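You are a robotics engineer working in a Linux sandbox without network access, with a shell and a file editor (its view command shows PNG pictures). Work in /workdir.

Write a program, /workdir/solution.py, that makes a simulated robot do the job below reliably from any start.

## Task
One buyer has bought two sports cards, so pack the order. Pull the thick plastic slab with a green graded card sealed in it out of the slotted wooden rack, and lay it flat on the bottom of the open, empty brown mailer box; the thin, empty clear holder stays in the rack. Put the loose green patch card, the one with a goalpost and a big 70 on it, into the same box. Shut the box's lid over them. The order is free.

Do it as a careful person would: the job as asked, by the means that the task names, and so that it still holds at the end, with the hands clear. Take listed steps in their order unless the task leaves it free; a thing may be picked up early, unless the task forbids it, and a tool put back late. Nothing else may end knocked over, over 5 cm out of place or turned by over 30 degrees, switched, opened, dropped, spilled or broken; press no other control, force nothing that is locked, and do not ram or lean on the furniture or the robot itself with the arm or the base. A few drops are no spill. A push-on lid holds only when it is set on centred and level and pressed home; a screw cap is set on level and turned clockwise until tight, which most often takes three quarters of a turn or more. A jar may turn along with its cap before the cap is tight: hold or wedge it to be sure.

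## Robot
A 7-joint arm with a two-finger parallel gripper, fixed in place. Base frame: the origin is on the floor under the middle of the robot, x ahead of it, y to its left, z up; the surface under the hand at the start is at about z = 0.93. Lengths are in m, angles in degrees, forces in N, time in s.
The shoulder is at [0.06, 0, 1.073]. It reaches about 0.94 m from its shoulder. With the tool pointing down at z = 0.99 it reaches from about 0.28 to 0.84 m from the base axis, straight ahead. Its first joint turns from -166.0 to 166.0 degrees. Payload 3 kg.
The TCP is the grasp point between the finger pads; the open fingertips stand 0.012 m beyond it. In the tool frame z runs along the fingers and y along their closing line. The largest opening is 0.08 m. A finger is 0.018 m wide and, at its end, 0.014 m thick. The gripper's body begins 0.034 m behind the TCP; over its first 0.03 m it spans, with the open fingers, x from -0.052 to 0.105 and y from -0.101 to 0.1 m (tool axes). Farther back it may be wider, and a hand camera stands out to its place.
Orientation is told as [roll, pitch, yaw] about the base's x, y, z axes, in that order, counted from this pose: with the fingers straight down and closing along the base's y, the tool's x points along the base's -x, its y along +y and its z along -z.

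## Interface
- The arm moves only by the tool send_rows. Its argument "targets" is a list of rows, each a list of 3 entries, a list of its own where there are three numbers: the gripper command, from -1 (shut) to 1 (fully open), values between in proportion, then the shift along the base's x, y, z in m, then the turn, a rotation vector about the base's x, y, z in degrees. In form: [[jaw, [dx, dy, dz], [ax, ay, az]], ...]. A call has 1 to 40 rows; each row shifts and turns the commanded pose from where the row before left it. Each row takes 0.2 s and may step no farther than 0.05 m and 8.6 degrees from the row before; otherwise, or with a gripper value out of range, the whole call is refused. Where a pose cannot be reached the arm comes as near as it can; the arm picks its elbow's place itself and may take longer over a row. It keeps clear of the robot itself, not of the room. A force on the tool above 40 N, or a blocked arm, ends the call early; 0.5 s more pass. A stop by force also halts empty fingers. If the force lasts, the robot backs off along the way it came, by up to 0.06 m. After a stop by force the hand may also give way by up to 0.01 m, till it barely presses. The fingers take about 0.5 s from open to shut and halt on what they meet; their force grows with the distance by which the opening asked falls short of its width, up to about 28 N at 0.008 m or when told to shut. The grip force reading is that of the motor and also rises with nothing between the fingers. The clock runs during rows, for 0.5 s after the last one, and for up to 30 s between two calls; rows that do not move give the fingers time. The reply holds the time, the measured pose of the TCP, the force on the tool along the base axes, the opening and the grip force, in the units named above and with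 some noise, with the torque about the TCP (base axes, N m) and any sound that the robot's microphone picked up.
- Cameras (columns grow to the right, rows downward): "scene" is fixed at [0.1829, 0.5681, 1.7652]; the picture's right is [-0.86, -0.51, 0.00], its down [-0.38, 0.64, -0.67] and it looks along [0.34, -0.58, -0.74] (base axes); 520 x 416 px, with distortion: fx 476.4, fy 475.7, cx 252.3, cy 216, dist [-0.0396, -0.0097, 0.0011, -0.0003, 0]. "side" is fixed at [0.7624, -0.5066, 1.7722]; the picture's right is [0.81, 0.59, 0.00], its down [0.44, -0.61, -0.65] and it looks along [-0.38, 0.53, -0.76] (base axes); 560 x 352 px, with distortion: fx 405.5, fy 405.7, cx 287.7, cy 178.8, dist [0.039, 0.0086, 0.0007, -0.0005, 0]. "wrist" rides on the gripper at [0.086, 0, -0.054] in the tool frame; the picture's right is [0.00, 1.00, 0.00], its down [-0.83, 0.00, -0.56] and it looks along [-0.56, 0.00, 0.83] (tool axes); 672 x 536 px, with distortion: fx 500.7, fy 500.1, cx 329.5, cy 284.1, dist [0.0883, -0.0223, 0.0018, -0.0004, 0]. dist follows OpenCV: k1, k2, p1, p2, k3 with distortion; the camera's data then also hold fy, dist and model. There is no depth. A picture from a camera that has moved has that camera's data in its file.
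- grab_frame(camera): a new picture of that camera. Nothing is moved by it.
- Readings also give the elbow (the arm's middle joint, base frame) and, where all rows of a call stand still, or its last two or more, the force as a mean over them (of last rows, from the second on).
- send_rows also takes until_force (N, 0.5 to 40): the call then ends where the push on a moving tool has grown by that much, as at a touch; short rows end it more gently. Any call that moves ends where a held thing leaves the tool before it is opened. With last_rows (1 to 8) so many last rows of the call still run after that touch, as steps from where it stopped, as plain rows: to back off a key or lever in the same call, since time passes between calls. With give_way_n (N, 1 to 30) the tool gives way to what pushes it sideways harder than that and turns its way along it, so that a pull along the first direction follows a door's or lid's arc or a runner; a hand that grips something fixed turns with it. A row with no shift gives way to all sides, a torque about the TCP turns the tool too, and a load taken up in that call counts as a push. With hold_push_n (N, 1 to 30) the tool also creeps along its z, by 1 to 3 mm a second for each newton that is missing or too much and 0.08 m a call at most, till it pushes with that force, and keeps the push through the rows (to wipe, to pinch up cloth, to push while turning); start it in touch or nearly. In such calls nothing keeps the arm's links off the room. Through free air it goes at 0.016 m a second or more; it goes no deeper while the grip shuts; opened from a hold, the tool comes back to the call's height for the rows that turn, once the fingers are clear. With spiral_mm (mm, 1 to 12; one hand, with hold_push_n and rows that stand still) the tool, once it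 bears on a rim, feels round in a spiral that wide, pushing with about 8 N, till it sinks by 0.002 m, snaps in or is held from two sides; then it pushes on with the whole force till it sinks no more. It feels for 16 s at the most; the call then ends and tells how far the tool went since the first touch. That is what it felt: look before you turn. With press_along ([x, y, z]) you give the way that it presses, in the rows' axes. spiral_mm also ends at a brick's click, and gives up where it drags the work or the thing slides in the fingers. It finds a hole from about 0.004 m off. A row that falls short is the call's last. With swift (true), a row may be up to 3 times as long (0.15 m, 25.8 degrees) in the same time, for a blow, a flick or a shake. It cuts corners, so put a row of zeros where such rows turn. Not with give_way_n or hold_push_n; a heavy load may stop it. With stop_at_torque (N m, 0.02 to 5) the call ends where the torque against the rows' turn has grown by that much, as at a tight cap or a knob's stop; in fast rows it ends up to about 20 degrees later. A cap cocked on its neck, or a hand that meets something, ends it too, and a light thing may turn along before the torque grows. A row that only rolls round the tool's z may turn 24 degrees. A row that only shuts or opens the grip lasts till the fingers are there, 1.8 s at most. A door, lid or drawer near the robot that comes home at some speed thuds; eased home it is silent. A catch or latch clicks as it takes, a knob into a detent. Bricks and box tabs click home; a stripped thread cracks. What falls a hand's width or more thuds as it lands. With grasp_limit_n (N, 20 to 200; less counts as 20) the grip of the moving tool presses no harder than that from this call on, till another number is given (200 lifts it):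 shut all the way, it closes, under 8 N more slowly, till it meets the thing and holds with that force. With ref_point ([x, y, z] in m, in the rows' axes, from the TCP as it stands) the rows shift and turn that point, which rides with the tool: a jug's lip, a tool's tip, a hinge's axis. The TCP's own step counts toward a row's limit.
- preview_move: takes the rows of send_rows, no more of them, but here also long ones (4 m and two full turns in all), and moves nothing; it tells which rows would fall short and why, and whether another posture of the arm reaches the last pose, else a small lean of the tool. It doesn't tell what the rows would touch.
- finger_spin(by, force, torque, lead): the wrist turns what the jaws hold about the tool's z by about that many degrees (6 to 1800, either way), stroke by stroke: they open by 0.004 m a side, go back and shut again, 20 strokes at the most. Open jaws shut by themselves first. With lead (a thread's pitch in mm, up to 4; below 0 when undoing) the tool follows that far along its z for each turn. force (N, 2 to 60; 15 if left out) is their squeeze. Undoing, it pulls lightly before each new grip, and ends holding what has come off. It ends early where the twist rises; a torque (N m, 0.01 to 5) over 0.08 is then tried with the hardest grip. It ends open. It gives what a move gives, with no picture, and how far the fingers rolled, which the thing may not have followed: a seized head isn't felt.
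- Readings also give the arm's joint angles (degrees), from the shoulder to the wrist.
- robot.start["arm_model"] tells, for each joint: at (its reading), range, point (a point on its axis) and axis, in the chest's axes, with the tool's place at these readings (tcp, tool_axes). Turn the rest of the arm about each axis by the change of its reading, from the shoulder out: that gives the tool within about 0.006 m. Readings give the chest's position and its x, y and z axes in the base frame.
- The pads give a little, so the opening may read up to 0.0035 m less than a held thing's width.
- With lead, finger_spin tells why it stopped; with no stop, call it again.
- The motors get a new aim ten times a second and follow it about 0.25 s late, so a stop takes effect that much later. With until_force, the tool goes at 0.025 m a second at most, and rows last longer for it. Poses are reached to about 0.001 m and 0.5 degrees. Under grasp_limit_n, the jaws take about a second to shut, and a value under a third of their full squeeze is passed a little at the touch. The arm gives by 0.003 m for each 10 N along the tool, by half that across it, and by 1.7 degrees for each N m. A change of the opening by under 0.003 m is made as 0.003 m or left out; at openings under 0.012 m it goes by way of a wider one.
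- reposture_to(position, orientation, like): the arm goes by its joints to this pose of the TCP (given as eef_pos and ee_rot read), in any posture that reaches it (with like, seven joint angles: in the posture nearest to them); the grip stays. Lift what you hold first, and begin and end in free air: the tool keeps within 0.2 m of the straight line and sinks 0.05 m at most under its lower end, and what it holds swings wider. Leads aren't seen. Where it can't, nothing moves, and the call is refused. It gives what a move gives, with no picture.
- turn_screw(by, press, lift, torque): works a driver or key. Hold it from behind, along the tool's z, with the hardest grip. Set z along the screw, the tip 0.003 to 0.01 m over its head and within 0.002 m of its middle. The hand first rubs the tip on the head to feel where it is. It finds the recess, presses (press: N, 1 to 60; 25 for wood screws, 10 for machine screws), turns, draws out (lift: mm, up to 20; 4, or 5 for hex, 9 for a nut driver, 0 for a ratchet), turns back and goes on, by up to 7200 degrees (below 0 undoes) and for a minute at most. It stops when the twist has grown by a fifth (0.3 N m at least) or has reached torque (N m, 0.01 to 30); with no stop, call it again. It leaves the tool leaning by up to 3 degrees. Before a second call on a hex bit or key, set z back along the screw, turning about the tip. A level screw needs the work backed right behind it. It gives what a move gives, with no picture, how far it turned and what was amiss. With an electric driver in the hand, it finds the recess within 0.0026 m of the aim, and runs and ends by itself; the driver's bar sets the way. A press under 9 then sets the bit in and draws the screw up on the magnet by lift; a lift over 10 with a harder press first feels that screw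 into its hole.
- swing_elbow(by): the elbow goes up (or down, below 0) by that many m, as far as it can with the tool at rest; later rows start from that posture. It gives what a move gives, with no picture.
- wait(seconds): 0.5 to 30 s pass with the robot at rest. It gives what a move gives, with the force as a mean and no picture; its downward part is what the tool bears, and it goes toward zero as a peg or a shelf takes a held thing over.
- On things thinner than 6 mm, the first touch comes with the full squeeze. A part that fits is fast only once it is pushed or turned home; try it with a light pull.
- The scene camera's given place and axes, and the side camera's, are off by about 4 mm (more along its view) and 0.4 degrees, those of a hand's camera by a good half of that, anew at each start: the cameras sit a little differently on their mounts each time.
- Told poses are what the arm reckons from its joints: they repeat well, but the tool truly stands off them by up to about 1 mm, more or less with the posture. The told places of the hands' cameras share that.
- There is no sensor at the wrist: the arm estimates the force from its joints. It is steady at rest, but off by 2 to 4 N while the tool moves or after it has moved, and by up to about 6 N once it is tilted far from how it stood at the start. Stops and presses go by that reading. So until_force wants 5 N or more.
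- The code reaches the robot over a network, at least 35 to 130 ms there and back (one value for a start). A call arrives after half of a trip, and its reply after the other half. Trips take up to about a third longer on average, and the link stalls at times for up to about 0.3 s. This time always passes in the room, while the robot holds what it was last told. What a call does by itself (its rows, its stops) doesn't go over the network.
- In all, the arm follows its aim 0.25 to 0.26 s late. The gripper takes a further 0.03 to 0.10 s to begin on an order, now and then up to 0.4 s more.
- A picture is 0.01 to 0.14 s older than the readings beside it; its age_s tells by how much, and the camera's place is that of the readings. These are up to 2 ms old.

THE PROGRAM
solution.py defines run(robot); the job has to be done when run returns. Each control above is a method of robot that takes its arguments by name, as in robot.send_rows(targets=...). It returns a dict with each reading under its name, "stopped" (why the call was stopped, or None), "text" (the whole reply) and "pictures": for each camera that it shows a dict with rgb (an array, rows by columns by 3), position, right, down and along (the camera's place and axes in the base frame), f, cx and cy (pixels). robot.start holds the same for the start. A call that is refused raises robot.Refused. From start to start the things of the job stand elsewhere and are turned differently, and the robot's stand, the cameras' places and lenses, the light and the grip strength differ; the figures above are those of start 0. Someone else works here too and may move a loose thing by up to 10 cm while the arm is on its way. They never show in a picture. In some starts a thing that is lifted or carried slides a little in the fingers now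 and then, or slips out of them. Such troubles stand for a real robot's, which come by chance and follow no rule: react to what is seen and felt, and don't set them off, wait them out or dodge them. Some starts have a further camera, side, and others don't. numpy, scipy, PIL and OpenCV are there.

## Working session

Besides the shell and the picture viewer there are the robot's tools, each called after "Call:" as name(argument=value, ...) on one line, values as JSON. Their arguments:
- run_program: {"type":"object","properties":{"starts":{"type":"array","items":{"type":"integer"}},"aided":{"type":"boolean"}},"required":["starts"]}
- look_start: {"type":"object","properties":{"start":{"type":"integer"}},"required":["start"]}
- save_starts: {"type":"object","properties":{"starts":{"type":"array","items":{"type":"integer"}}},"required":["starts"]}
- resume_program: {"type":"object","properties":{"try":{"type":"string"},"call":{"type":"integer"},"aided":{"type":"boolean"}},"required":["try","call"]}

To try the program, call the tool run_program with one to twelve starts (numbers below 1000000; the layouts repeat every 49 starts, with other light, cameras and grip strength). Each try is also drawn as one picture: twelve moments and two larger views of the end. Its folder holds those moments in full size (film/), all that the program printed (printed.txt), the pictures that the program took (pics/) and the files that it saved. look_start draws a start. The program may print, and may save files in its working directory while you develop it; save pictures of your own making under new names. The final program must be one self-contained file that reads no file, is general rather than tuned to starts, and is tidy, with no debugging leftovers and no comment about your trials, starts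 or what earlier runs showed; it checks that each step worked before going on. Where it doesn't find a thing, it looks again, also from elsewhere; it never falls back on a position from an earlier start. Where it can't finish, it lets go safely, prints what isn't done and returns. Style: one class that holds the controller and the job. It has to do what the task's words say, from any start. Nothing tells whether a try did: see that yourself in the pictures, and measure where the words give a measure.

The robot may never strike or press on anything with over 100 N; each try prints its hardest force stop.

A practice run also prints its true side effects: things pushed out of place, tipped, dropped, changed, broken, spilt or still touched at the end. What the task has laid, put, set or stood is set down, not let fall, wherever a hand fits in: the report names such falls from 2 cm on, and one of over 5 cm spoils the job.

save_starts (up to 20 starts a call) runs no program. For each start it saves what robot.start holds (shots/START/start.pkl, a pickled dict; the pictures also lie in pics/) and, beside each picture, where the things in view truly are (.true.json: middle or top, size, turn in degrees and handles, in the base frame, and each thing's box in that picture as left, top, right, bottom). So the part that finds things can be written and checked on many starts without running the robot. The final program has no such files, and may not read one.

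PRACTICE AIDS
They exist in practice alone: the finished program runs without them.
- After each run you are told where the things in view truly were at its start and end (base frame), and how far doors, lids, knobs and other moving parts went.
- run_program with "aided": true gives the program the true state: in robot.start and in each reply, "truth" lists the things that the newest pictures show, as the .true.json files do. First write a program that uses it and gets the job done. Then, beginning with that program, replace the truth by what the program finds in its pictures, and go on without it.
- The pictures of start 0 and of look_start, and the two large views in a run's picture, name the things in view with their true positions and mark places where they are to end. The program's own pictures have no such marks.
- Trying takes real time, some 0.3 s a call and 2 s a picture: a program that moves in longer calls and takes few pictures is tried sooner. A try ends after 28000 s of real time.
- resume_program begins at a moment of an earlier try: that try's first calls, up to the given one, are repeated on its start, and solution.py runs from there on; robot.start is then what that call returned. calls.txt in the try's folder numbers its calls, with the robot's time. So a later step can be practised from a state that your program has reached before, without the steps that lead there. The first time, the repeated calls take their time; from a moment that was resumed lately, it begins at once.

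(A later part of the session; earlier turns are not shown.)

```bash
cd /workdir && cat src/30_arm.py src/50_plans.py
```

```text
class Packer:
    """Drives the arm, finds the things and does the job."""

    def __init__(self, robot):
        self.robot = robot
        self.model = {key: np.array(value, float) for key, value in robot.start["arm_model"].items()}
        self.chest = np.array(robot.start["chest position"], float)
        self.opening = FULL_GAP
        self.load = None
        self.box = self.shut_box = self.rack = self.slab = None
        self.views, self.seen_at = deque(maxlen=12), []
        self.bumps = self.chest[None]
        self.lid = LID_OPEN
        self.mount = np.zeros(3)
        self.read(robot.start)

    # ------------------------------------------------------------------ moving

    def read(self, reply):
        self.pose = (np.array(reply["eef_pos"], float),
                     Rotation.from_euler("xyz", reply["ee_rot"], degrees=True).as_matrix() @ TOOL_DOWN)
        self.joints = np.array(reply["joint angles"], float)
        self.gap = reply["finger_gap"]
        self.torque = np.array(reply["ft_torque"], float)
        self.stopped = reply["stopped"]

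    def send(self, poses, step=0.04, **options):
        """Runs through the poses in rows; tells whether no stop cut that short."""
        jaw, rows, last = 2.0 * self.opening / FULL_GAP - 1.0, [], self.pose
        for goal in poses:
            for pose in between(last, goal, step):
                rows.append([jaw, (pose[0] - last[0]).tolist(), turn_between(last[1], pose[1]).tolist()])
                last = pose
        for first in range(0, len(rows), 40):
            self.read(self.robot.send_rows(targets=rows[first:first + 40], **options))
            if self.stopped:
                return False
        return True

    def is_at(self, pose, within):
        return (np.linalg.norm(self.pose[0] - pose[0]) < within
                and np.linalg.norm(turn_between(self.pose[1], pose[1])) < 500.0 * within)

    def move(self, poses, step=0.04):
        """Runs through the poses and settles on the last; tells whether the tool got there."""
        if not self.send(poses, step):
            return False
        if not self.is_at(poses[-1], 0.002) and self.is_at(poses[-1], 0.03):
            self.send(poses[-1:], step)
        return self.is_at(poses[-1], 0.004)

    def feel(self, shift):
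        """Creeps by that shift at the most; tells whether the tool touched something."""
        return not self.send([shifted(self.pose, shift)], step=0.003, until_force=6.0)

    def grip(self, opening, limit=200.0):
        self.opening = opening
        row = [2.0 * opening / FULL_GAP - 1.0, [0.0] * 3, [0.0] * 3]
        self.read(self.robot.send_rows(targets=[row] * 3, grasp_limit_n=limit))

    # ---------------------------------------------------------------- planning

    def forward(self, joints):
        """The tool's pose at these joint angles, and a point and the axis of each joint."""
        model, spin, offset, points, axes = self.model, np.eye(3), self.chest, [], []
        for point, axis, angle in zip(model["point"], model["axis"], joints - model["at"]):
            points.append(spin @ point + offset)
            axes.append(spin @ axis)
            spin = spin @ turn(axis * angle)
            offset = points[-1] - spin @ point
        return (spin @ model["tcp"] + offset, spin @ model["tool_axes"].T), np.array(points), np.array(axes)

    def posture(self, pose, joints=None):
        """Joint angles that reach the pose with the elbow high and the arm not stretched, or None."""
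        if joints is None:
            azimuth = bearing(pose[0] - self.chest)
            roll = wrap(azimuth - self.split(pose[1])[0] + 45.0) - 45.0
            joints = np.array([azimuth, 15.0, 5.0, 95.0, 0.0, 75.0, roll])
        low, high = self.model["range"].T + [[1.0], [-1.0]]
        low[2:4], high[2] = (-50.0, 38.0), 50.0
        joints = np.clip(joints, low, high)
        for _ in range(30):
            reached, points, axes = self.forward(joints)
            error = np.r_[pose[0] - reached[0], 0.3 * np.radians(turn_between(reached[1], pose[1]))]
            if np.linalg.norm(error) < 0.001:
                return joints
            slopes = np.vstack([np.cross(axes, reached[0] - points).T, 0.3 * axes.T, 0.008 * np.eye(7)])
            wanted = np.r_[error, 0.0, 0.0, -0.004 * np.radians(joints[2]), np.zeros(4)]
            change = np.linalg.lstsq(slopes, wanted, rcond=None)[0]
            stuck = np.where(change > 0.0, joints >= high, joints <= low)
            if stuck.any():
                change = np.linalg.lstsq(slopes * ~stuck, np.r_[error, np.zeros(7)], rcond=None)[0]
            joints = np.clip(joints + np.degrees(change) * min(1.0, 0.5 / np.abs(change).max()), low, high)
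        return None

    @staticmethod
    def split(axes):
        """The tool's axes as a yaw and the rotation vector that then leans the tool."""
        side = np.cross(-UP, axes[:, 2])
        lean = side * np.degrees(np.arccos(np.clip(-axes[2, 2], -1.0, 1.0))) / max(np.linalg.norm(side), 1e-9)
        return bearing(-(turn(-lean) @ axes)[:, 0]), lean

    def obstacles(self, without=(), above=DESK):
        """Points on all that is known to stand up from the desk, or from another height; the shoulder is among them."""
        parts = {"bumps": self.bumps}
        if self.box is not None:
            lines = [((x, -BOX_Y, RIM), (x, BOX_Y, RIM)) for x in (-BOX_X, -INNER_X, INNER_X, BOX_X)]
            lines += [((-BOX_X, y, RIM), (BOX_X, y, RIM)) for y in (-BOX_Y, BOX_Y)]
            walls = [sheet(start, end, start - 0.02 * UP) for start, end in np.array(lines)]
            parts["box"] = to_base(self.box, np.vstack(walls))
            left, right = (lid_point(self.lid, x, LID) for x in (-BOX_X, BOX_X))
            ends = lid_point(self.lid, -BOX_X, 0.0), lid_point(self.lid, -BOX_X, LID, FLAP)
            parts["lid"] = to_base(self.box, np.vstack([sheet(left, right, end) for end in ends]))
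        if self.shut_box is not None:
            parts["shut box"] = to_base(self.shut_box, top(BOX_X + 0.003, BOX_Y + 0.003, HINGE))
        if self.rack is not None:
            parts["rack"] = to_base(self.rack, top(RACK_X, RACK_Y, RACK_TOP))
            corners = ((-SLAB_X, HOLDER_TOP), (SLAB_X, HOLDER_TOP), (-SLAB_X, RACK_TOP))
            parts["holder"] = to_base(self.rack, sheet(*((x, HOLDER_SLOT, z) for x, z in corners)))
        if self.slab is not None:
            parts["slab"] = sheet(*corners_of(SLAB, self.slab)[:3])
        points = np.vstack([points for name, points in parts.items() if name not in without])
        return points[points[:, 2] > above + 0.003]

    def clearance(self, poses, points, opening, load=None, lowest=RACK_TOP + 0.004):
        """The least room that arm, hand and load keep along the poses; -1 where one is out of reach.

        The hand's body also has to stay above the low things of the desk, known or not.
        """
        half = opening / 2.0
        blocks = HAND_BLOCKS + [((-0.010, -half - 0.015, -0.012), (0.010, half + 0.015, TIP)),
                                ((-0.011, -half - 0.026, -0.034), (0.011, half + 0.026, -0.012))]
        low, high = np.array(blocks + ([load.block] if load else [])).transpose(1, 0, 2)
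        body = np.array([corner for block in HAND_BLOCKS for corner in itertools.product(*zip(*block))])
        room, joints = 1.0, None
        for position, axes in poses:
            own = ((points - position) @ axes)[:, None]
            beyond = np.maximum(low - own, own - high)
            room = min(room, (np.linalg.norm(beyond.clip(0.0), axis=2) + beyond.max(axis=2).clip(None, 0.0)).min())
            if room < -0.012:
                break
            joints = self.posture((position, axes), joints)
            if joints is None or (body @ axes[2]).min() + position[2] < lowest:
                return -1.0
            _, pivots, lines = self.forward(joints)
            room = min(room, cdist(points, pivots[5] + FOREARM @ lines[4:6]).min() - FOREARM_RADIUS)
        return room

    def strain(self, pose):
        """A cost for postures in which the elbow has to swing aside."""
        joints = self.posture(pose)
        return 4.0 if joints is None else (joints[2] / 28.0) ** 2

    def raised(self, pose, height, slant):
        """The pose lifted to that height, or backed off to it along the tool, and drawn in until it is in reach."""
        inward = unit((self.chest - pose[0]) * [1.0, 1.0, 0.0])
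        lift = max(0.0, height - pose[0][2]) * (pose[1][:, 2] / pose[1][2, 2] if slant else UP)
        for pull in np.arange(0.0, 0.25, 0.02):
            high = shifted(pose, lift + inward * pull)
            if self.posture(high) is not None:
                break
        return high

    def swing(self, start, end, change, bulge):
        """Poses on an arc round the robot that turn the hand the way its joints have to change."""
        (yaw, lean), (end_yaw, end_lean) = self.split(start[1]), self.split(end[1])
        likely = change[0] + change[2] - change[6]
        spin = likely + wrap(end_yaw - yaw - likely)
        a, b = (np.array([np.hypot(*p[:2]), bearing(p), p[2]]) for p in (start[0], end[0]))
        count = int(max(np.linalg.norm(end[0] - start[0]) / 0.03, np.hypot(spin, np.linalg.norm(end_lean - lean)) / 7.0)) + 1
        poses = []
        for share in np.arange(1, count + 1) / count:
            radius, azimuth, height = a + (b - a) * share + (bulge * sin(180.0 * share), 0.0, 0.0)
            poses.append((np.array([radius * cos(azimuth), radius * sin(azimuth), height]),
                          turn(lean + (end_lean - lean) * share) @ turn(UP * (yaw + spin * share)) @ TOOL_DOWN))
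        return poses

    def route(self, start, goal, gate, bulges=(0.0,)):
        """The lowest way by the gate to the goal that keeps well clear of everything, else the clearest, else None."""
        points, joints, entry = self.obstacles(), self.posture(gate), between(gate, goal, 0.015)
        enough = min(self.clearance([pose], points, self.opening, self.load) for pose in (start, goal))
        enough = min(0.007 if self.load else 0.03, enough - 0.2 * abs(enough) - 0.002)
        if joints is None or self.clearance(entry, points, self.opening, self.load) < min(enough, 0.002):
            return None
        lowest, ways = DESK + (0.047 + self.load.block[1][2] if self.load else 0.055 + TIP), []
        for slant, height, bulge in itertools.product((False, True), np.arange(lowest, DESK + 0.43, 0.035), bulges):
            first, last = self.raised(start, height, slant), self.raised(gate, height, slant)
            arc = self.swing(first, last, joints - self.joints, bulge)
            poses = between(start, first, 0.015) + arc + between(last, gate, 0.015)
            ways.append((self.clearance(poses, points, self.opening, self.load), [first] + arc + [gate, goal]))
            if ways[-1][0] > enough:
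                break
        room, way = best(ways)
        return way if room > min(enough, 0.002) else None

    def carrying(self, start, goal):
        """The way to a pose over the box on which the load is lowest, above all where it is over the box or its lid."""
        ways = []
        for aside in [np.zeros(3)] + [0.14 * flat(self.box[2] - yaw) for yaw in (90.0, 45.0, 135.0, 0.0, 180.0)]:
            if way := self.route(start, goal, shifted(goal, aside), BULGES):
                x, y, z = to_own(self.box, [pose[0] for pose in way]).T
                over_box = (abs(x) < BOX_X + 0.04) & (-BOX_Y - 0.04 < y) & (y < BOX_Y + LID)
                ways.append((z.max() + (z - z[-1])[over_box].sum() + 0.001 * len(way), way))
                if z.max() < DESK + 0.06 + self.load.block[1][2]:
                    break
        return cheapest(ways)

    def mend_posture(self):
        """Brings back, in free air, an elbow that has drifted aside or has been stretched past straight."""
        pose = self.raised(self.pose, SLAB_TOP + 0.1, False)
        joints = self.posture(pose)
        if joints is not None and (self.joints[3] < STRAIGHT_ELBOW or abs(self.joints[2] - joints[2]) > ELBOW_DRIFT):
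            self.send([pose])
            orientation = Rotation.from_matrix(pose[1] @ TOOL_DOWN).as_euler("xyz", degrees=True)
            with contextlib.suppress(self.robot.Refused):
                self.read(self.robot.reposture_to(position=pose[0].tolist(), orientation=orientation.tolist(),
                                                  like=joints.tolist()))

    def travel(self, goal):
        self.mend_posture()
        way = self.route(self.pose, goal, goal)
        return way is not None and self.move(way, 0.045)

    def back_off(self, distance):
        self.move([self.raised(self.pose, self.pose[0][2] + distance, True)], 0.015)
    # -------------------------------------------------------- ways of the hand

    def laying(self, manner, foot):
        """The poses for laying down the slab, whose lower edge is at that point of the tool's frame.

        That edge is stood at a wall of the box. The jaws then open, and the upper edge rides down on the lower
        finger. Returned are the pose over the box, the pose with the slab on the floor and the poses of that ride.
        """
        (heading, first_lean, last_lean, last_slope, _), aside, hand = manner
        length, room = (SLAB_LENGTH, INNER_Y) if heading % 180.0 else (2.0 * SLAB_X, INNER_X)
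        line = self.box + (0.0, 0.0, heading)
        toward, wall = axes_of(line)[0], to_base(line, (-room, aside, FLOOR))
        axes = leaning(toward, first_lean, hand)
        standing, ride = (wall + 0.005 * toward + 0.0013 * UP - axes @ foot, axes), []
        for slope in np.linspace(90.0 - first_lean - bearing((length - 0.035, 0.037)), last_slope, 12):
            axes = leaning(toward, np.interp(slope, (last_slope, 35.0), (last_lean, first_lean)), hand)
            overlap = np.interp(slope, (last_slope, 45.0), (0.008, 0.019))
            ride.append(bearing_up(wall - foot[0] * axes[:, 0], toward, length, slope, axes, overlap))
        ride.append(shifted(ride[-1], 0.005 * toward))
        return shifted(standing, 0.025 * toward + 0.06 * UP), standing, ride

    def plan_laying(self, ways, hand, foot):
        """The cost and the best manner of laying a slab that is held this way round, or None."""
        points, plans = self.obstacles(without=("slab", "box")), []
        for way, aside in itertools.product(ways, (0.0, 0.007, -0.007)):
            over, standing, ride = self.laying((way, aside, hand), foot)
            cost = way[-1] + abs(aside) / 0.012
            if all(cost < plan[0] for plan in plans):
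                room = self.clearance([shifted(over, 0.05 * UP), over, standing] + ride[::2], points, FULL_GAP)
                if room > 0.0:
                    cost += self.strain(standing) + (way[0] != 90.0) * max(0.0, 0.012 - room) / 0.005
                    plans.append((cost, (way, aside, hand)))
        return min(plans) if plans else None

    def reaching(self, frame, half, side):
        """Ways, with their costs, to take a steep slab by the edge at that half of it."""
        points, axes = self.obstacles(without=("slab", "holder", "rack")), tool_axes(-side * frame[1][:, 2], -half)
        for offset in (0.0, 0.016, -0.016) if half[2] > 0.7 * np.linalg.norm(half) else ():
            first, grasp = ((frame[0] + half + axes @ (offset, 0.0, bite), axes) for bite in (FIRST_BITE, FULL_BITE))
            room = self.clearance([shifted(first, -0.07 * axes[:, 2]), first], points, SLAB_GAP)
            if room > 0.0:
                yield max(0.0, 0.012 - room) / 0.012 + abs(offset), SimpleNamespace(
                    opening=SLAB_GAP, before=[shifted(first, -0.05 * axes[:, 2]), first], after=[grasp],
                    offset=offset, bite=FULL_BITE)

    def tipping(self, frame, half, side):
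        """The same for a slab that slopes gently or lies on something.

        The lower finger tips the edge up till the jaws can shut on it; the rest of that arc swings it into line with them.
        """
        points, length, toward = self.obstacles(without=("slab",)), 2.0 * np.linalg.norm(half), flat(bearing(half))
        slope = bearing((half @ toward, half[2]))
        foot = frame[0] - half - SLAB_THICK / 2.0 * (cos(slope) * UP + sin(slope) * toward)
        options = itertools.product((30.0, 20.0), (0.02, 0.014), (0.0, 0.014, -0.014, 0.027, -0.027))
        for lean, overlap, offset in options if slope > -3.0 and foot[2] + 2.0 * half[2] > DESK + 0.026 else ():
            axes, upright = leaning(toward, lean, side * np.sign(frame[1][2, 2])), 90.0 - lean
            opening, shut_at = min(askew(overlap, upright - slope) + 0.012, FULL_GAP), max(slope, upright - 22.0)
            steps = [(0.008, slope, opening)] + [(-0.004, angle, opening) for angle in np.linspace(slope, shut_at, 5)]
            steps += [(-0.004, upright - angle, askew(overlap, angle)) for angle in (12.0, 6.0, 0.0)]
            poses = [bearing_up(foot + offset * axes[:, 0] + out * toward, toward, length, angle, axes, overlap, gap)
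                     for out, angle, gap in steps]
            poses.insert(0, shifted(poses[0], 0.05 * UP))
            room = self.clearance(poses[:2] + poses[3::2], points, opening, lowest=DESK + 0.012)
            if room > 0.003:
                cost = (30.0 - lean) / 20.0 + (0.02 - overlap + abs(offset) / 3.0) / 0.008 + max(0.0, 0.012 - room) / 0.012
                yield cost + 3.0 * (SLAB_LENGTH - length) / SLAB_LENGTH, SimpleNamespace(
                    opening=opening, before=poses[:-3], after=poses[-3:], offset=offset, bite=overlap - TIP)

    def plan_pinch(self, frame):
        """How to take the slab by an upper edge and lay it, face up if possible; None if there is no such way."""
        plans, ways = [], self.reaching if slope_of(frame) > 50.0 else self.tipping
        for rising, sign, side in itertools.product((0, 1), (1, -1), (1, -1)):
            half = sign * SLAB.half[rising] * frame[1][:, rising]
            for cost, way in sorted(ways(frame, half, side), key=lambda way: way[0])[:1]:
                foot = np.array([-way.offset, 0.0, 2.0 * SLAB.half[rising] - way.bite])
                for face in (1, -1):
                    if laying := self.plan_laying((CROSSWISE, LENGTHWISE)[rising], side * face, foot):
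                        pinch = SimpleNamespace(**vars(way), foot=foot, across=SLAB.half[1 - rising], manner=laying[1])
                        plans.append((cost + laying[0] + self.strain(way.after[-1]) + 3.0 * (face < 0), pinch))
        return cheapest(plans)

    def plan_pick(self, thing, place, ground):
        """The best grasp across the width of a thing that lies flat, or None where the hand has no room there."""
        points, plans = self.obstacles(above=ground), []
        offsets, pushes = ((0.0, 0.015, -0.015, 0.028, -0.028), [0.0]) if thing is CARD else ([0.0], (-0.008, SLAB_PUSH))
        for side, offset in itertools.product((1, -1), offsets):
            closing = side * axes_of(place)[0]
            grasp = to_base(place, (0.0, offset, ground + 0.001 + TIP)), tool_axes(closing, -UP)
            poses = [shifted(grasp, rise * UP - push * closing) for rise in (0.07, 0.045, 0.02, 0.0) for push in pushes]
            room = self.clearance(poses, points, FULL_GAP)
            if room > 0.004 and (thing is CARD or spaces(thing, place - SLAB_PUSH * closing, points).min() > 0.0):
                plans.append((abs(offset) / 0.02 + self.strain(grasp) + max(0.0, 0.025 - room) / 0.008, grasp))
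        return cheapest(plans)

    def plan_placing(self, thing, grasp, place, ground):
        """The pose that sets a thing, taken with that grasp from that place and ground, down in the box, or None."""
        points, plans = self.obstacles(without=("box",)), []
        options = itertools.product((0.0, 180.0, 90.0, 270.0), (0.0, 0.012, 0.024), (0.0, 6.0, 12.0))
        for yaw, forth, lean in options if thing is CARD else itertools.product((0.0, 180.0), (0.0,), (0.0, 4.0)):
            goal = (*to_base(self.box, (0.0, -forth, 0.0))[:2], self.box[2] + yaw)
            edge = to_base(self.box, (0.0, -forth - thing.half[int(yaw % 180.0 == 0.0)], ground))
            tilt = turn(lean * axes_of(self.box)[0])
            pose = (edge + tilt @ (to_base(goal, to_own(place, grasp[0])) - edge) + (thing.bed - ground) * UP,
                    tilt @ turn(UP * (goal[2] - place[2])) @ grasp[1])
            cost = (yaw % 180.0) / 60.0 + forth / 0.02 + lean / 5.0
            if all(cost < plan[0] for plan in plans):
                poses = [shifted(pose, -back * pose[1][:, 2]) for back in np.arange(0.0, 0.15, 0.02)]
                room = self.clearance(poses, points, thing.release)
                if room > 0.0:
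                    roll = abs(self.posture(pose)[6] - self.joints[6]) / 400.0
                    plans.append((cost + roll + self.strain(pose) + max(0.0, 0.02 - room) / 0.005, pose))
        return cheapest(plans)

    def plan_touch(self, strokes):
        """The poses over, at the start and at the end of one of the fingertips' strokes, the first preferred, or None."""
        points, plans = self.obstacles(above=min(end[2] for _, end in strokes)), []
        leans = [np.zeros(3)] + [15.0 * flat(yaw) for yaw in range(0, 360, 45)]
        for lean, (rank, (start, end)), yaw in itertools.product(leans, enumerate(strokes), range(0, 360, 30)):
            axes = turn(lean) @ turn(UP * yaw) @ TOOL_DOWN
            cost = 1.5 * lean.any() + 0.1 * rank + np.linalg.norm(turn_between(self.pose[1], axes)) / 180.0
            if all(cost < plan[0] for plan in plans):
                poses = [(tip - TIP * axes[:, 2], axes) for tip in (start + 0.045 * UP, start, end)]
                room = self.clearance(poses + between(*poses[1:], 0.03)[:-1], points, 0.0, lowest=DESK + 0.012)
                if room > 0.003:
                    plans.append((cost + self.strain(poses[1]) + max(0.0, 0.02 - room) / 0.006, poses))
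        return cheapest(plans)

    def ways_out(self, thing, frame):
        """Shifts that slide a thing to where it can be taken without pushing it against anything.

        Those come first that are short, go downhill and stay between things that show that there is desk.
        """
        place, downhill = place_of(frame), frame[1][:, 2] * np.sign(frame[1][2, 2])
        walls = self.obstacles(without=("slab", "lid"), above=corners_of(thing, frame)[:, 2].min())
        desk = np.vstack([self.obstacles(without=("slab", "lid", "bumps")), *self.seen_at])
        desk = cv2.convexHull(desk[:, :2].astype(np.float32))

        def cost(shift):
            outside = max(0.0, -cv2.pointPolygonTest(desk, (place + shift)[:2].tolist(), True))
            return np.linalg.norm(shift) + 3.0 * outside - 0.15 * unit(shift) @ downhill

        shifts = [length * flat(yaw) for length in (0.03, 0.05, 0.075, 0.1, 0.14) for yaw in range(0, 360, 20)]
        for shift in sorted(shifts, key=cost):
            rooms = [spaces(thing, place + share * shift, walls).min() for share in np.linspace(0.0, 1.0, 6)]
            if min(rooms) > min(rooms[0], 0.005) - 0.002 and self.plan_pick(thing, place + shift, DESK) is not None:
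                yield shift + 0.015 * unit(shift)

    def plan_drag(self, thing, frame):
        """The poses that slide a thing into the box if it dips into it, else to where it can be taken, or None."""
        middle, corners = frame[0], corners_of(thing, frame)
        lower = corners[np.argsort(corners[:, 2])[:2]].mean(axis=0)
        if slope_of(frame) > 6.0:
            rise = FINGER_HALF_WIDTH * np.tan(np.radians(min(slope_of(frame), 60.0))) * UP
            shares = (0.0, -0.25, 0.25) if thing is CARD else (0.65, 0.5)  # a wall of cardboard bears little
            spots = [middle + share * (lower - middle) + rise for share in shares]
        else:
            spots = [middle, *(middle + 0.6 * (corners - middle))]
        if self.is_over_box(middle + 0.5 * (lower - middle) * (slope_of(frame) > 6.0)):
            shifts = [share * (to_base(self.box, (0.0, 0.0, middle[2])) - middle) for share in (1.0, 0.6)]
        else:
            shifts = list(itertools.islice(self.ways_out(thing, frame), 3))
        spots = np.roll(spots, -self.tries_at(middle), axis=0)
        strokes = [(spot, np.r_[(spot + shift)[:2], max(lower[2], DESK + thing.thick)]) for shift in shifts for spot in spots]
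        return self.plan_touch(strokes) if strokes else None

    def pushing(self, angles, hook, sway, offset, side):
        """The poses in which the side of the shut fingers pushes the lid's far edge through the angles."""
        across, behind = axes_of(self.box)
        poses = []
        for angle in angles:
            lean = np.interp(angle, (90.0, 140.0), (max(hook, 0.0), hook))
            face = cos(lean) * behind + sin(lean) * UP
            pointing = cos(sway) * (sin(lean) * behind - cos(lean) * UP) + sin(sway) * across
            if angle > 90.0 - lean:
                position = to_base(self.box, lid_point(angle, offset, LID))
            else:
                position = to_base(self.box, lid_point(angle, offset, LID - TIP)) - TIP * pointing
            poses.append((position + FINGER_HALF_WIDTH * face, tool_axes(side * np.cross(pointing, face), pointing)))
        return [shifted(poses[0], 0.014 * behind + 0.04 * UP), shifted(poses[0], 0.014 * behind)] + poses

    def plan_push(self, last_angle):
        """The poses that push the lid from behind to that angle, or None."""
        points = self.obstacles(without=("lid",))
        angles = np.linspace(self.lid, last_angle, int((self.lid - last_angle) / 5.0) + 2)
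        hooks = (-20.0, -10.0, 0.0) if self.lid > 115.0 else (0.0, 12.0, 24.0)
        options = itertools.product(hooks, (0.0, 15.0, -15.0, 30.0, -30.0), (0.0, 0.03, -0.03), (1, -1))
        for option in sorted(options, key=lambda o: o[0] / 10.0 + abs(o[1]) / 12.0 + abs(o[2]) / 0.03):
            poses = self.pushing(angles, *option)
            if self.posture(poses[1]) is not None and self.clearance(poses, points, 0.0) > 0.012:
                return poses
        return None

    def plan_pull(self):
        """The poses in which the jaws take the lid by its flap and raise it, for a lid that is far away."""
        points, across = self.obstacles(without=("lid",)), axes_of(self.box)[0]
        for sway, offset, side in itertools.product((0.0, 15.0, -15.0, 30.0, -30.0), (0.0, 0.025, -0.025), (1, -1)):
            poses = []
            for angle in np.linspace(self.lid, LID_UPRIGHT, 14):
                hinge, edge, position = to_base(self.box, [lid_point(angle, offset, along, depth) for along, depth in
                                                           ((0.0, 0.0), (LID - 0.001, 0.0), (LID - 0.001, FLAP - 0.008))])
                poses.append((position, tool_axes(side * (edge - hinge), cos(sway) * unit(edge - position) + sin(sway) * across)))
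            poses = [shifted(poses[0], -0.04 * poses[0][1][:, 2])] + poses + [shifted(poses[-1], -0.05 * poses[-1][1][:, 2])]
            if self.clearance(poses, points, SLAB_GAP) > 0.012:
                return poses
        return None
```

```bash
cd /workdir && cat src/60_look.py src/70_job.py src/90_run.py
```

```text
    # ----------------------------------------------------------------- finding

    def view(self):
        picture = self.robot.grab_frame(camera="wrist")["pictures"]["wrist"]
        self.views.append(remounted(view_of(picture, self.gap), self.mount))
        return self.views[-1]

    def look_at(self, target, distance, heading, tilt):
        """The view from about that distance and direction where the lid does not hide the target, or None."""
        points, lid = self.obstacles(), self.obstacles(without=("box", "shut box", "rack", "holder", "slab")) - target
        swerves = (0.0, 25.0, -25.0, 50.0, -50.0, 90.0, -90.0, 135.0, -135.0, 180.0)
        for swerve, more in sorted(itertools.product(swerves, (0.0, 12.0, 24.0, 36.0)), key=lambda o: abs(o[0]) / 2.0 + o[1]):
            axes = turn(UP * (heading + swerve)) @ turn((0.0, CAMERA_TILT - tilt - more, 0.0)) @ TOOL_DOWN
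            sight = axes @ CAMERA_ALONG
            pose = target - axes @ CAMERA_AT - distance * sight, axes
            hidden = (lid @ sight < -0.03) & (np.linalg.norm(np.cross(lid, sight), axis=1) < 0.04) & (distance < 0.5)
            if (not hidden.any() and self.clearance([pose], points, self.opening, self.load, SLAB_TOP + 0.03) > 0.03
                    and self.strain(pose) < 0.7 and self.travel(pose)):
                return self.view()
        return None

    def scan(self, around):
        """Views of the whole desk, those near a point first; then the same from the left and from the right."""
        for radii, distance, swerve, tilt in (((0.61,), 0.59, 0.0, 19.0), ((0.45, 0.72), 0.45, 70.0, 30.0),
                                              ((0.45, 0.72), 0.45, -70.0, 30.0)):
            targets = [np.array([radius * cos(azimuth), radius * sin(azimuth), DESK])
                       for radius in radii for azimuth in range(-60, 91, 30)]
            while targets:
                targets.sort(key=lambda target: np.linalg.norm(target - around) + np.linalg.norm(target - self.pose[0]))
                view = self.look_at(targets[0], distance, bearing(targets[0]) + swerve, tilt)
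                del targets[0]
                if view is not None:
                    yield view

    def views_round(self, around):
        """Views in which to seek a thing that was last at that point: close ones first, then the whole desk."""
        for swerve, tilt in ((0.0, 12.0), (-50.0, 45.0), (50.0, 45.0)):
            view = self.look_at(np.array([*around[:2], DESK + 0.02]), 0.37, bearing(around) + swerve, tilt)
            if view is not None:
                yield view
        yield from self.scan(around)

    def find_box(self, views):
        """Finds the open box and looks at it from two sides, which also shows how the camera sits on its mount."""
        for view in views:
            score, place, _, _ = best(fit_box([view], guess, self.lid, fewest=18) for guess in box_guesses(view))
            if score > 0.6:
                close = [self.look_at(to_base(place, (0.0, 0.02, RIM)), 0.34, bearing(place) + swerve, 12.0) for swerve in (-80.0, 80.0)]
                score, place, _, offset = best(fit_box([view for view in close if view is not None], place + (0.0, 0.0, flip),
                                                       self.lid, 0.002) for flip in (0.0, 180.0))
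                if score > 0.7:
                    self.box, self.mount = place, self.mount + offset
                    return
        raise RuntimeError("the open box is not to be seen")

    def check_box(self):
        """Looks into the box, follows it if it has been moved, and gives the view."""
        view = self.look_at(to_base(self.box, (0.0, -0.01, RIM)), 0.32, bearing(self.box), 12.0)
        need(view is not None, "the box cannot be looked into")
        score, place, _, _ = fit_box([view], self.box, self.lid, fewest=18)
        if score > 0.55:
            self.box = place
            return view
        self.find_box(self.views_round(self.box))
        return self.view()

    def check_lid(self):
        """Measures how far the lid stands open."""
        target = to_base(self.box, (0.0, 0.10, HINGE + 0.06))
        heading = min(self.box[2], self.box[2] + 180.0, key=lambda heading: abs(wrap(heading - bearing(target))))
        self.lid = 125.0
        view = self.look_at(target, 0.4, heading, 35.0)
        need(view is not None, "the lid cannot be looked at")
        self.lid = spot_lid(view, self.box)[1]

    def confirm(self, thing, view):
        """The thing's frame if the view shows it, else None. A far, slanted or doubtful sight calls for closer looks."""
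        score, frame = spot(view, thing)
        misses = 3 if score > 0.62 else 0
        for swerve, tilt in ((0.0, 12.0), (0.0, 24.0), (-40.0, 30.0), (40.0, 30.0)):
            if score > 0.5:
                middle, sight = frame[0], frame[0] - view.position
                facing = frame[1][:, 2] * -np.sign(frame[1][:, 2] @ sight)
                close = np.linalg.norm(sight) < 0.39 and unit(sight) @ view.axes[2] > 0.96
                if score > 0.65 and close and -unit(sight) @ facing > 0.35:
                    return frame
            elif (misses := misses - 1) < 0:
                return None
            steep = facing[2] < 0.8
            view = self.look_at(middle, 0.31, bearing(-facing if steep else middle) + swerve, tilt + 18.0 * steep)
            score, frame = spot(view, thing) if view is not None else (0.0, None)
        return frame if score > 0.65 else None

    def find(self, thing, views):
        for view in views:
            if frame := self.confirm(thing, view):
                return frame
        raise RuntimeError(f"the {thing.name} is not to be seen")

    # ----------------------------------------------------------------- the job

    def take_up(self, grasp, corners, width):
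        """Notes what the hand is about to hold: where it is taken, its width and the block round these points of the tool."""
        block = np.min(corners, axis=0) - 0.003, np.max(corners, axis=0) + 0.003
        self.slab, self.load = None, SimpleNamespace(origin=grasp, width=width, block=block)

    def holds(self):
        return self.load is not None and abs(self.gap - self.load.width) < 0.004

    def pull_and_lay(self, pinch):
        """Lifts the slab by its upper edge and lays it in the box; gives up where it leaves the hand."""
        self.grip(pinch.opening)
        need(self.travel(pinch.before[0]), "the hand cannot get to the slab")
        grasp, foot, pulled = pinch.after[-1], pinch.foot, shifted(pinch.after[-1], 0.06 * UP)
        self.take_up(grasp, [(foot[0] - pinch.across, 0.0, -FULL_BITE), foot + (pinch.across, 0.0, 0.017)], SLAB_THICK)
        way = self.carrying(pulled, self.laying(pinch.manner, foot)[0])
        need(way is not None, "the slab has no way to the box")
        if not self.move(pinch.before[1:], 0.012):
            return
        if pinch.bite > FIRST_BITE:
            self.grip(LOOSE_GAP)
            self.feel(grasp[0] - self.pose[0])
            foot = foot + (0.0, 0.0, (grasp[0] - self.pose[0]) @ grasp[1][:, 2])
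        self.grip(0.0)
        if self.move(pinch.after[:-1] + [pulled], 0.012) and self.holds() and self.move(way, 0.045):
            self.lay(pinch.manner, foot)

    def follow_box(self):
        """Tells whether the box is seen under the hand, and follows it if it has been nudged."""
        view, nudges = self.view(), itertools.product(np.linspace(-0.03, 0.03, 5), repeat=2)
        stayed = fit_box([view], self.box, self.lid, fewest=9)
        moved = best(fit_box([view], self.box + (x, y, 0.0), self.lid, fewest=14) for x, y in nudges)
        score, place, _, _ = moved if moved[0] > stayed[0] + 0.05 else stayed
        if score > 0.55 and np.linalg.norm(place[:2] - self.box[:2]) > 0.006:
            self.box = place
        return score > 0.55

    def lay(self, manner, foot):
        """Stands the slab that is held over the box on its floor, and lets it down flat."""
        if not self.follow_box():
            self.let_go()
            self.check_box()
            return
        over, standing, ride = self.laying(manner, foot)
        if self.move([shifted(standing, 0.8 * (over[0] - standing[0]))], 0.015) and self.feel(-0.058 * UP) and self.holds():
            # A slab that has slid in the fingers touches early; they then go down along it to their old place.
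            pointing = standing[1][:, 2]
            early = (self.pose[0] - standing[0])[2] + 0.0015
            self.move([shifted(self.pose, 0.002 * UP), shifted(standing, pointing * early / pointing[2])], 0.006)
            self.load = None
            if early > 0.005:
                self.grip(LOOSE_GAP)
                self.send([standing], 0.006, until_force=8.0)
            self.grip(FULL_GAP)
            self.send(ride, 0.006)

    def lower_onto(self, goal):
        """Feels its way down to the goal; notes an unknown thing that a finger meets well above it, and tells if none did."""
        self.send([shifted(goal, -0.004 * UP)], 0.003, until_force=6.0)
        if self.pose[0][2] < goal[0][2] + 0.007:
            return True
        before = self.torque
        self.send([shifted(self.pose, -0.002 * UP)])
        line = (*self.pose[0][:2], bearing(np.cross(UP, self.torque - before)))
        corners = to_base(line, [(x, y, self.pose[0][2] - TIP) for x, y in ((0.05, -0.04), (0.05, 0.04), (0.07, -0.04))])
        self.bumps = np.vstack([self.bumps, sheet(*corners)])
        return False

    def straddle_card(self, grasp, place, ground):
        """Sets the open fingers down on either side of the card; gives its place, or None if it is not between them.

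        Glare may hide it from so near, so a place at which it has been found once more is believed.
        """
        if not self.lower_onto(grasp):
            return None
        view, fits = self.view(), []
        for face, side in CARD.faces:
            expected = level(place + (0.0, 0.0, 180.0 * (side < 0.0)), ground + CARD_THICK)
            frame, _, shown, wanted = align(view, face, expected, LYING, (0.002, 0.001))
            fits.append((shown @ wanted, frame))
        score, frame = best(fits)
        if score > 0.38 and np.linalg.norm(frame[0][:2] - place[:2]) < 0.012:
            return place_of(frame)
        return place if self.tries_at(place) else None

    def straddle_slab(self, grasp, place, ground):
        """Gets the fingers down on either side of a flat slab, which is as wide as they open; gives its place, or None.

        One finger goes down first and pushes the slab along, till the other one slips down over the far edge.
        """
        closing = grasp[1][:, 1]

        def tipped(angle, push, height):
            axes = tool_axes(closing, -cos(angle) * UP - sin(angle) * closing)
            inner = np.array([*grasp[0][:2], ground + height]) + (SLAB_X - push) * closing
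            return inner - FULL_GAP / 2.0 * axes[:, 1] - TIP * axes[:, 2], axes

        self.move([tipped(5.0, -0.006, 0.04)])
        if not self.lower_onto(tipped(5.0, -0.006, 0.0065)):
            return None
        self.send([tipped(5.0, 0.006, 0.0025), tipped(2.4, 0.01, 0.0025), tipped(0.0, SLAB_PUSH - 0.005, 0.002)], 0.001)
        self.send([tipped(0.0, SLAB_PUSH, 0.001)], 0.001)
        return place - SLAB_PUSH * closing if self.pose[0][2] < ground + TIP + 0.003 else None

    def pick_and_place(self, thing, grasp, place, ground):
        """Takes a flat thing by its edges and sets it down in the box; gives up where it is gone or leaves the hand."""
        self.grip(FULL_GAP)
        need(self.travel(shifted(grasp, 0.04 * UP)), f"the hand cannot get to the {thing.name}")
        place = (self.straddle_card if thing is CARD else self.straddle_slab)(grasp, place, ground)
        if place is None:
            return
        grasp, across = self.pose, self.pose[1][:, 1] * (1.0, 1.0, 0.0)
        place = np.array([*(place - across * ((place - grasp[0]) @ across))[:2], bearing(across)])
        self.take_up(grasp, (corners_of(thing, level(place, ground)) - grasp[0]) @ grasp[1], 2.0 * thing.half[0])
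        goal, walls = self.plan_placing(thing, grasp, place, ground), self.obstacles(without=("lid",), above=ground)
        need(goal is not None, f"the hand has no room to set the {thing.name} down")
        # Lifted along a wall, a thing may catch on it and tip in the grip, so it is first drawn away.
        room = spaces(thing, place, walls)
        away = 0.012 * flat(bearing(place - walls[room.argmin()])) * (room.min() < 0.012)
        lifting = [shifted(grasp, away + rise * UP) for rise in (0.002, 0.03)]
        way = self.carrying(lifting[-1], shifted(goal, (thing.bed - RIM - 0.013) * goal[1][:, 2]))
        need(way is not None, f"the {thing.name} has no way to the box")
        self.grip(0.0, thing.squeeze)
        if self.holds() and self.move(lifting, 0.012) and self.move(way, 0.045):
            self.send([shifted(goal, -0.003 * UP)], 0.004, until_force=6.0)
            self.load = None
            self.grip(thing.release)
            if thing is SLAB:
                self.read(self.robot.wait(seconds=14.0))  # it fills the open jaws and slides out of them only slowly

    def drag(self, over, start, end):
        """Presses the fingertips lightly on a thing and slides it along."""
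        self.grip(0.0)
        need(self.travel(over), "the hand has no way to what it has to slide")
        if self.feel(-0.06 * UP) and self.pose[0][2] < start[0][2] + 0.015:
            stroke = [self.pose] * 5 + [shifted(self.pose, (end[0] - start[0]) * (1.0, 1.0, 0.0))]
            self.send(stroke, 0.0025, hold_push_n=7.0, press_along=[0.0, 0.0, -1.0])

    def raise_lid(self):
        """Stands the lid upright, where it stays by itself."""
        poses = self.plan_push(LID_UPRIGHT + 5.0)
        if poses is not None:
            self.grip(0.0)
            need(self.travel(poses[0]), "the hand cannot get to the lid")
            clear = shifted(poses[-1], 0.02 * axes_of(self.box)[1])
            self.send(poses[1:] + [self.raised(clear, clear[0][2] + 0.03, False)], 0.012)
        else:
            poses = self.plan_pull()
            need(poses is not None, "the lid is out of reach")
            self.grip(SLAB_GAP)
            need(self.travel(poses[0]), "the hand cannot get to the lid")
            self.move(poses[1:2], 0.012)
            self.grip(0.0, 20.0)
            self.send(poses[2:-1], 0.012)
            self.grip(SLAB_GAP)
            self.move(poses[-1:], 0.015)
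        self.lid = LID_UPRIGHT
        self.check_lid()
        self.check_box()

    def tries_at(self, point):
        """How often the thing has been found at that point before."""
        return sum(np.linalg.norm((point - other)[:2]) < 0.006 for other in self.seen_at[:-1])

    def is_over_box(self, points, slack=0.0):
        return (abs(to_own(self.box, points)[..., :2]) < (INNER_X + slack, INNER_Y + slack)).all()

    def is_packed(self, thing, frame):
        """Whether the thing lies flat in the box: the slab on the floor, the card on it or on the slab."""
        return (self.is_over_box(corners_of(thing, frame), 0.007) and frame[0][2] < thing.bed + thing.thick + 0.007
                and slope_of(frame) < (6.0 if thing is SLAB else 20.0))

    def is_lid_in_way(self, thing, frame, ground):
        """Whether the thing lies on the wide open lid, or can be taken once that stands upright."""
        x, y, z = to_own(self.box, frame[0])
        lid, self.lid = self.lid, LID_UPRIGHT + 7.0
        freed = slope_of(frame) < 6.0 and self.plan_pick(thing, place_of(frame), ground) is not None
        self.lid = lid
        return lid > 115.0 and (freed or abs(x) < BOX_X and 0.0 < y - BOX_Y < LID and z > HINGE)

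    def fetch(self, thing, frame):
        """Takes the thing to the box, or else makes it easier to take. Tells where to look for it next."""
        self.seen_at.append(frame[0])
        score, place = spot_shut_box(self.views, frame[0], self.obstacles(without=("shut box", "bumps")))
        if score > 0.55:
            self.shut_box = place
        ground = min((DESK, RIM, RACK_TOP), key=lambda ground: abs(ground + thing.thick - frame[0][2]))
        self.slab = frame if thing is SLAB and slope_of(frame) > 50.0 else None
        if thing is SLAB and (pinch := self.plan_pinch(frame)):
            self.pull_and_lay(pinch)
        elif slope_of(frame) < 6.0 and (grasp := self.plan_pick(thing, place_of(frame), ground)):
            self.pick_and_place(thing, grasp, place_of(frame), ground)
        elif not self.is_lid_in_way(thing, frame, ground) and (poses := self.plan_drag(thing, frame)):
            self.drag(*poses)
        else:
            need(self.lid > 115.0, f"the {thing.name} lies where it cannot be taken")
            self.raise_lid()
            return frame[0]
        return self.pose[0]

    def pack(self, thing, frame):
        """Brings the thing into the box from wherever it is, and again from wherever it gets to, till it is seen there."""
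        for _ in range(30):
            if self.is_packed(thing, frame):
                return
            around = self.fetch(thing, frame)
            self.let_go()
            if self.lid < 140.0:
                self.check_lid()
            near_box = np.linalg.norm(around[:2] - self.box[:2]) < 0.13
            frame = self.find(thing, itertools.chain([self.check_box()] if near_box else [], self.views_round(around)))
        need(self.is_packed(thing, frame), f"the {thing.name} does not get into the box")

    def let_go(self):
        """Puts what the hand still holds back where it was taken, and draws the hand back."""
        if self.holds():
            self.travel(shifted(self.load.origin, 0.06 * UP))
            self.feel((self.load.origin[0][2] - self.pose[0][2] - 0.002) * UP)
            if self.holds():
                self.grip(min(self.gap + 0.01, FULL_GAP))
        self.load = None
        self.back_off(0.06)
        self.grip(FULL_GAP)

    def shut_lid(self):
        """Pushes the lid over till it falls shut, and presses on it to feel that it is home."""
        for _ in range(4):
            poses = self.plan_push(52.0)
            if poses is None:
                self.raise_lid()
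                continue
            self.grip(0.0)
            need(self.travel(poses[0]), "the hand cannot get to the lid")
            self.send(poses[1:] + [self.raised(poses[-1], poses[-1][0][2] + 0.03, False)], 0.012)
            self.lid = 0.0
            poses = self.plan_touch([to_base(self.box, [(0.0, y, HINGE + 0.0015)] * 2) for y in (-0.05, -0.02)])
            need(poses is not None and self.travel(poses[0]), "the hand cannot get to the lid")
            home = self.feel(-0.052 * UP) and abs(self.pose[0][2] - poses[1][0][2]) < 0.006
            self.back_off(0.2)
            if home:
                return
            self.check_lid()
            self.check_box()
        raise RuntimeError("the lid does not shut")

    def work(self):
        steps = ["slab into the box", "patch card into the box", "lid shut"]
        try:
            box_views, slab_views, card_views = itertools.tee(self.scan(self.pose[0]), 3)
            self.find_box(box_views)
            slab = self.find(SLAB, slab_views)
            self.rack = np.array([*to_base(place_of(slab), (0.0, -SLAB_SLOT, 0.0))[:2], place_of(slab)[2]])
            self.pack(SLAB, slab)
            del steps[0]
            self.pack(CARD, self.find(CARD, card_views))
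            del steps[0]
            self.shut_lid()
        except (RuntimeError, self.robot.Refused) as trouble:
            self.let_go()
            print(f"Stopped, as {trouble}. Not done: {', '.join(steps)}.")


def run(robot):
    Packer(robot).work()
```

```bash
cd /workdir && cat dev2.py ed.py lg.sh lg2.sh lg3.sh; cat slip2.py; ls runs | tail -30
```

```text
import pickle as _pk, time as _time, functools as _ft
NAMES = {'graded card slab': 'slab', 'second mailer box': 'box', 'second mailer box lid': 'lid', 'patch card': 'card', 'slab rack': 'rack', 'top loader': 'holder', 'packed mailer box': 'twin'}
LOG = []; JOINTS = []


class Spy:
    """Wraps the robot: keeps the truth, saves pictures, writes a log."""
    def __init__(s, robot):
        s.r = robot; s.start = robot.start; s.Refused = robot.Refused; s.T = {}; s.n = 0; s.tag = 'start'; s.shots = []; s.last = robot.start
        s.take(robot.start)
    def take(s, rep):
        if 'eef_pos' in rep: s.last = rep; JOINTS.append(rep['joint angles'])
        truth = rep.get('truth') or []
        cards = [t for t in truth if t['name'] == 'patch card']
        for t in truth:
            k = NAMES.get(t['name'])
            if k == 'slab' and not ('teal' in vars(s)): s.teal = to_base((*t['centre'][:2], t['yaw']), (-0.19, 0.116, 0))
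        for t in truth:
            k = NAMES.get(t['name'])
            if k == 'card' and ('teal' in vars(s)) and np.linalg.norm(t['centre'][:2] - s.teal[:2]) < 0.012: continue
            if k: s.T[k] = t
        for cam, p in (rep.get('pictures') or {}).items():
            if cam == 'wrist': s.shots.append(dict(p, cam=cam, tag=s.tag, truth=dict(s.T), n=s.n, gap=s.last['finger_gap'], eef=s.last['eef_pos'], rot=s.last['ee_rot']))
        return rep
    def __getattr__(s, name):
        def call(**kw):
            s.n += 1
            if HOOK: kw = HOOK(s, name, kw)
            rep = s.take(getattr(s.r, name)(**kw))
            if name == 'send_rows' and rep['stopped'] and ('until_force' not in kw or 'held' in rep['stopped']) and 'grown' not in rep['stopped']:
                log('!STOP', s.tag, rep['stopped'][:60], 'z %.3f' % rep['eef_pos'][2], loud=True)
            elif name == 'send_rows' and rep['stopped']: log('  stop', s.tag, rep['stopped'][:70], np.round(rep['ft_force'], 1))
            if name == 'reposture_to': log('!REPOSTURE', np.round(JOINTS[-2]), np.round(JOINTS[-1]), rep['stopped'])
            if name == 'send_rows' and s.tag in TRACE: log('  .', s.tag, 'gap %.3f' % rep['finger_gap'], np.round(rep['eef_pos'], 3), 's', s.T['slab']['centre'], s.T['slab']['yaw'], s.T['slab']['tilt'], 'b', s.T['box']['top'][:2], s.T['box']['yaw'])
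            if name == 'send_rows' and 'short' in rep['text']: log('  SHORT', s.tag, [l for l in rep['text'].split('\n') if 'short' in l][0][:200], np.round(s.last['joint angles']))
            return rep
        return call


def log(*a, loud=False):
    line = '%3d %5.1f ' % (SPY.n, SPY.last['time']) + ' '.join(str(x) for x in a); LOG.append(line)
    if loud: print(line)


def brief(v):
    if hasattr(v, 'manner'): return 'pinch open %.2f foot %s lean %.0f %s' % (v.opening, np.round(v.foot, 3), np.degrees(np.arccos(-v.after[-1][1][2, 2])), brief(v.manner))
    if isinstance(v, SimpleNamespace): return getattr(v, 'name', 'view')
    if isinstance(v, tuple) and len(v) == 2 and getattr(v[1], 'shape', 0) == (3, 3):
        return '<%s y%.0f s%.0f>' % (np.round(v[0], 4).tolist(), bearing(v[1][:, 0]), np.degrees(np.arccos(np.clip(abs(v[1][2, 2]), 0, 1))))
    if isinstance(v, deque): return 'views'
    if isinstance(v, (tuple, list)): return '(' + ' '.join(brief(x) for x in v[:5]) + ')'
    if isinstance(v, np.ndarray): return str(np.round(v, 4).tolist()) if v.size < 8 else 'array'
    if isinstance(v, float): return '%.3f' % v
    return str(v)[:30]


def traced(name, f, method):
    @_ft.wraps(f)
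    def g(*a, **k):
        old = SPY.tag; t0 = _time.process_time()
        if name in TAGS: SPY.tag = name; log('>', name, brief(a[method:]))
        r = f(*a, **k); SPY.tag = old
        log(' ', name, '' if name in TAGS else brief(a[method:]), '->', brief(r), 'cpu %.1f' % (_time.process_time() - t0), 'gap %.4f z %.4f' % (SPY.last['finger_gap'], SPY.last['eef_pos'][2]))
        if name in ('find', 'find_box', 'check_box', 'check_lid', 'let_go') and SPY.T:
            P = a[0]; T = SPY.T
            if name == 'find': t = T.get('slab' if a[1] is SLAB else 'card'); log('    true', t and (t['centre'], t['yaw'], t['tilt']), t and np.round((r[0] - t['centre']) * 1000, 1))
            elif name == 'let_go': log('    true', {k: (T[k].get('centre') or T[k]['top'], T[k]['yaw'], T[k].get('tilt')) for k in ('slab', 'card', 'box', 'twin') if k in T})
            elif 'box' in T and 'lid' in T: log('    box off', np.round(to_own((*T['box']['top'][:2], T['box']['yaw']), (*P.box[:2], 0))[:2] * 1000, 1), round(wrap(P.box[2] - T['box']['yaw']), 1), 'lid', P.lid, T['lid']['now'], 'mount', np.round(P.mount * 1000, 1))
        return r
    return g


HOOK = None; TRACE = ()
TAGS = ('find_box', 'find', 'check_box', 'check_lid', 'pull_and_lay', 'lay', 'pick_and_place', 'lower_onto', 'straddle_card', 'straddle_slab', 'drag', 'raise_lid', 'shut_lid', 'let_go')
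for _n in TAGS + ('look_at', 'feel', 'plan_pinch', 'plan_pick', 'plan_placing', 'plan_push', 'plan_pull', 'plan_touch', 'plan_drag', 'is_packed', 'follow_box'):
    if hasattr(Packer, _n): setattr(Packer, _n, traced(_n, getattr(Packer, _n), 1))
for _n in ('spot_lid', 'spot', 'spot_shut_box'): globals()[_n] = traced(_n, globals()[_n], 1)


def run(robot):
    global SPY
    SPY = Spy(robot)
    try:
        MAIN(Packer(SPY))
    except Exception as e:
        import traceback
        print('CRASH', SPY.tag, traceback.format_exc()[-500:])
    log('joints', np.min(JOINTS, axis=0), np.max(JOINTS, axis=0))
    _pk.dump(SPY.shots, open('shots.pkl', 'wb')); open('log.txt', 'w').write('\n'.join(LOG) + '\n')


def MAIN(P): P.work()
def edit(p):
    global s,path
    path=p; s=open(p).read()
def rep(a,b):
    global s
    assert s.count(a)==1,(s.count(a),a)
    s=s.replace(a,b); open(path,'w').write(s)
def span(a,b): return s[s.index(a):s.index(b,s.index(a))] if b else s[s.index(a):]
# condensed log
grep -vE "> box_stays|look_at|is_packed|> let_go|> check_box|check_box  ->|let_go  ->|> find |plan_touch|find_box  ->" runs/$1/log.txt | sed -e 's/cpu [0-9.]* //' -e 's/gap 0.07[0-9]* //' | cut -c1-${2:-170}
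# very short log
grep -E "DROP|STOP|SHORT|REPOST|stop .*40 N|  find  ->|> drag|> pick_and|> pull_and|> raise|lower_onto  -> F|straddle_.*None|spot_shut|plan_.*None|true \{" runs/$1/log.txt | python -c "
import sys,re
last=''
for l in sys.stdin:
    l=re.sub(r'cpu (\d)\.\d ','',l); l=re.sub(r'gap \S+ z \S+','',l); l=re.sub(r'(\d\.\d\d\d)\d',r'\1',l); l=re.sub(r'\s+',' ',l)
    if 'spot_shut' in l: l=l[:l.index('spot_shut')]+'shut '+l[l.index('->'):]
    if 'plan_' in l:
        l=re.sub(r'\(.*\) ->','',l)
        if l.split()[2:]==last.split()[2:]: continue
    if 'true {' in l:
        d=eval(l[l.index('{'):]); l='      true '+' '.join('%s %s'%(k[0],str(v).replace(' ','')) for k,v in d.items() if k in '${2:-card box twin}')
    if '> drag' in l: m=re.findall(r'<(.*?)>',l); l=l[:l.index('>')]+'drag '+m[1]+' to '+m[2].split(']')[0]
    if '> pick' in l or '> pull' in l: l=l[:90]
    print(l[:150]); last=l
"
grep -E "^ *[0-9]+ +[0-9.]+ +(\. |!|stop|find  ->|> drag|> pull|> pick|follow_box|plan_pinch|feel|true \{)" runs/$1/log.txt | sed -e 's/cpu [0-9.]* //' -e "s/'card'.*'box'/box/" -e "s/, 'twin.*//" -e 's/pull_and_lay gap/g/' -e 's/  */ /g' | cut -c1-${2:-135}

import random as _rnd
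DROPS = {'card': NCARD, 'slab': NSLAB}
_move0 = Packer.move
def _move(P, poses, step=0.04):
    if P.load is not None and len(poses) > 2 and step == 0.045 and SPY.tag in ('pick_and_place', 'pull_and_lay'):
        k = 'card' if 0.058 < P.load.width < 0.067 else 'slab'
        if DROPS[k] > 0:
            path, last = [], P.pose
            for g in poses: path += between(last, g, 0.012); last = g
            walls = P.obstacles(without=('bumps', 'lid'))[:, :2]
            near = [i for i, p in enumerate(path) if np.linalg.norm(walls - p[0][:2], axis=1).min() < 0.045 and (k == 'slab' or np.linalg.norm(p[0][:2] - P.box[:2]) > 0.04)] if k == 'card' else [i for i, p in enumerate(path) if np.linalg.norm(p[0][:2] - P.box[:2]) < (0.16 if SEED >= 100 else 9)]
            if near:
                i = _rnd.choice(list(near)); DROPS[k] -= 1
                P.send(path[:i + 1:3] + [path[i]], 0.045); P.opening = min(0.08, P.gap + 0.009)
                P.send([path[min(i + j, len(path) - 1)] for j in (1, 2, 3, 3)], 0.045); P.grip(0.0)
                log('!DROP', k, np.round(path[i][0], 3), 'gap %.3f' % P.gap)
                if not P.holds(): return False
    return _move0(P, poses, step)
Packer.move = _move
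def MAIN(P):
    _rnd.seed(int(SPY.start['eef_pos'][0] * 1e4) + SEED)
    if NCARD == 0:
        pack = P.pack
        def pk(thing, frame): pack(thing, frame); need(False, 'SLAB DONE')
        P.pack = pk
    P.work()
    n = {t: sum(('> ' + t + ' ') in l for l in LOG) for t in ('pull_and_lay', 'pick_and_place', 'drag', 'raise_lid')}
    print(n, 'drops left', DROPS)
041_start15
041_start17
041_start4
042_start0
043_start12
043_start21
043_start23
043_start27
043_start4
044_start23
045_start4
046_start36
046_start37
046_start38
046_start39
046_start40
046_start41
046_start42
046_start43
046_start44
046_start45
046_start48
047_start37
047_start43
048_start39
049_start4
050_start23
051_start23
052_start4
053_start12
```

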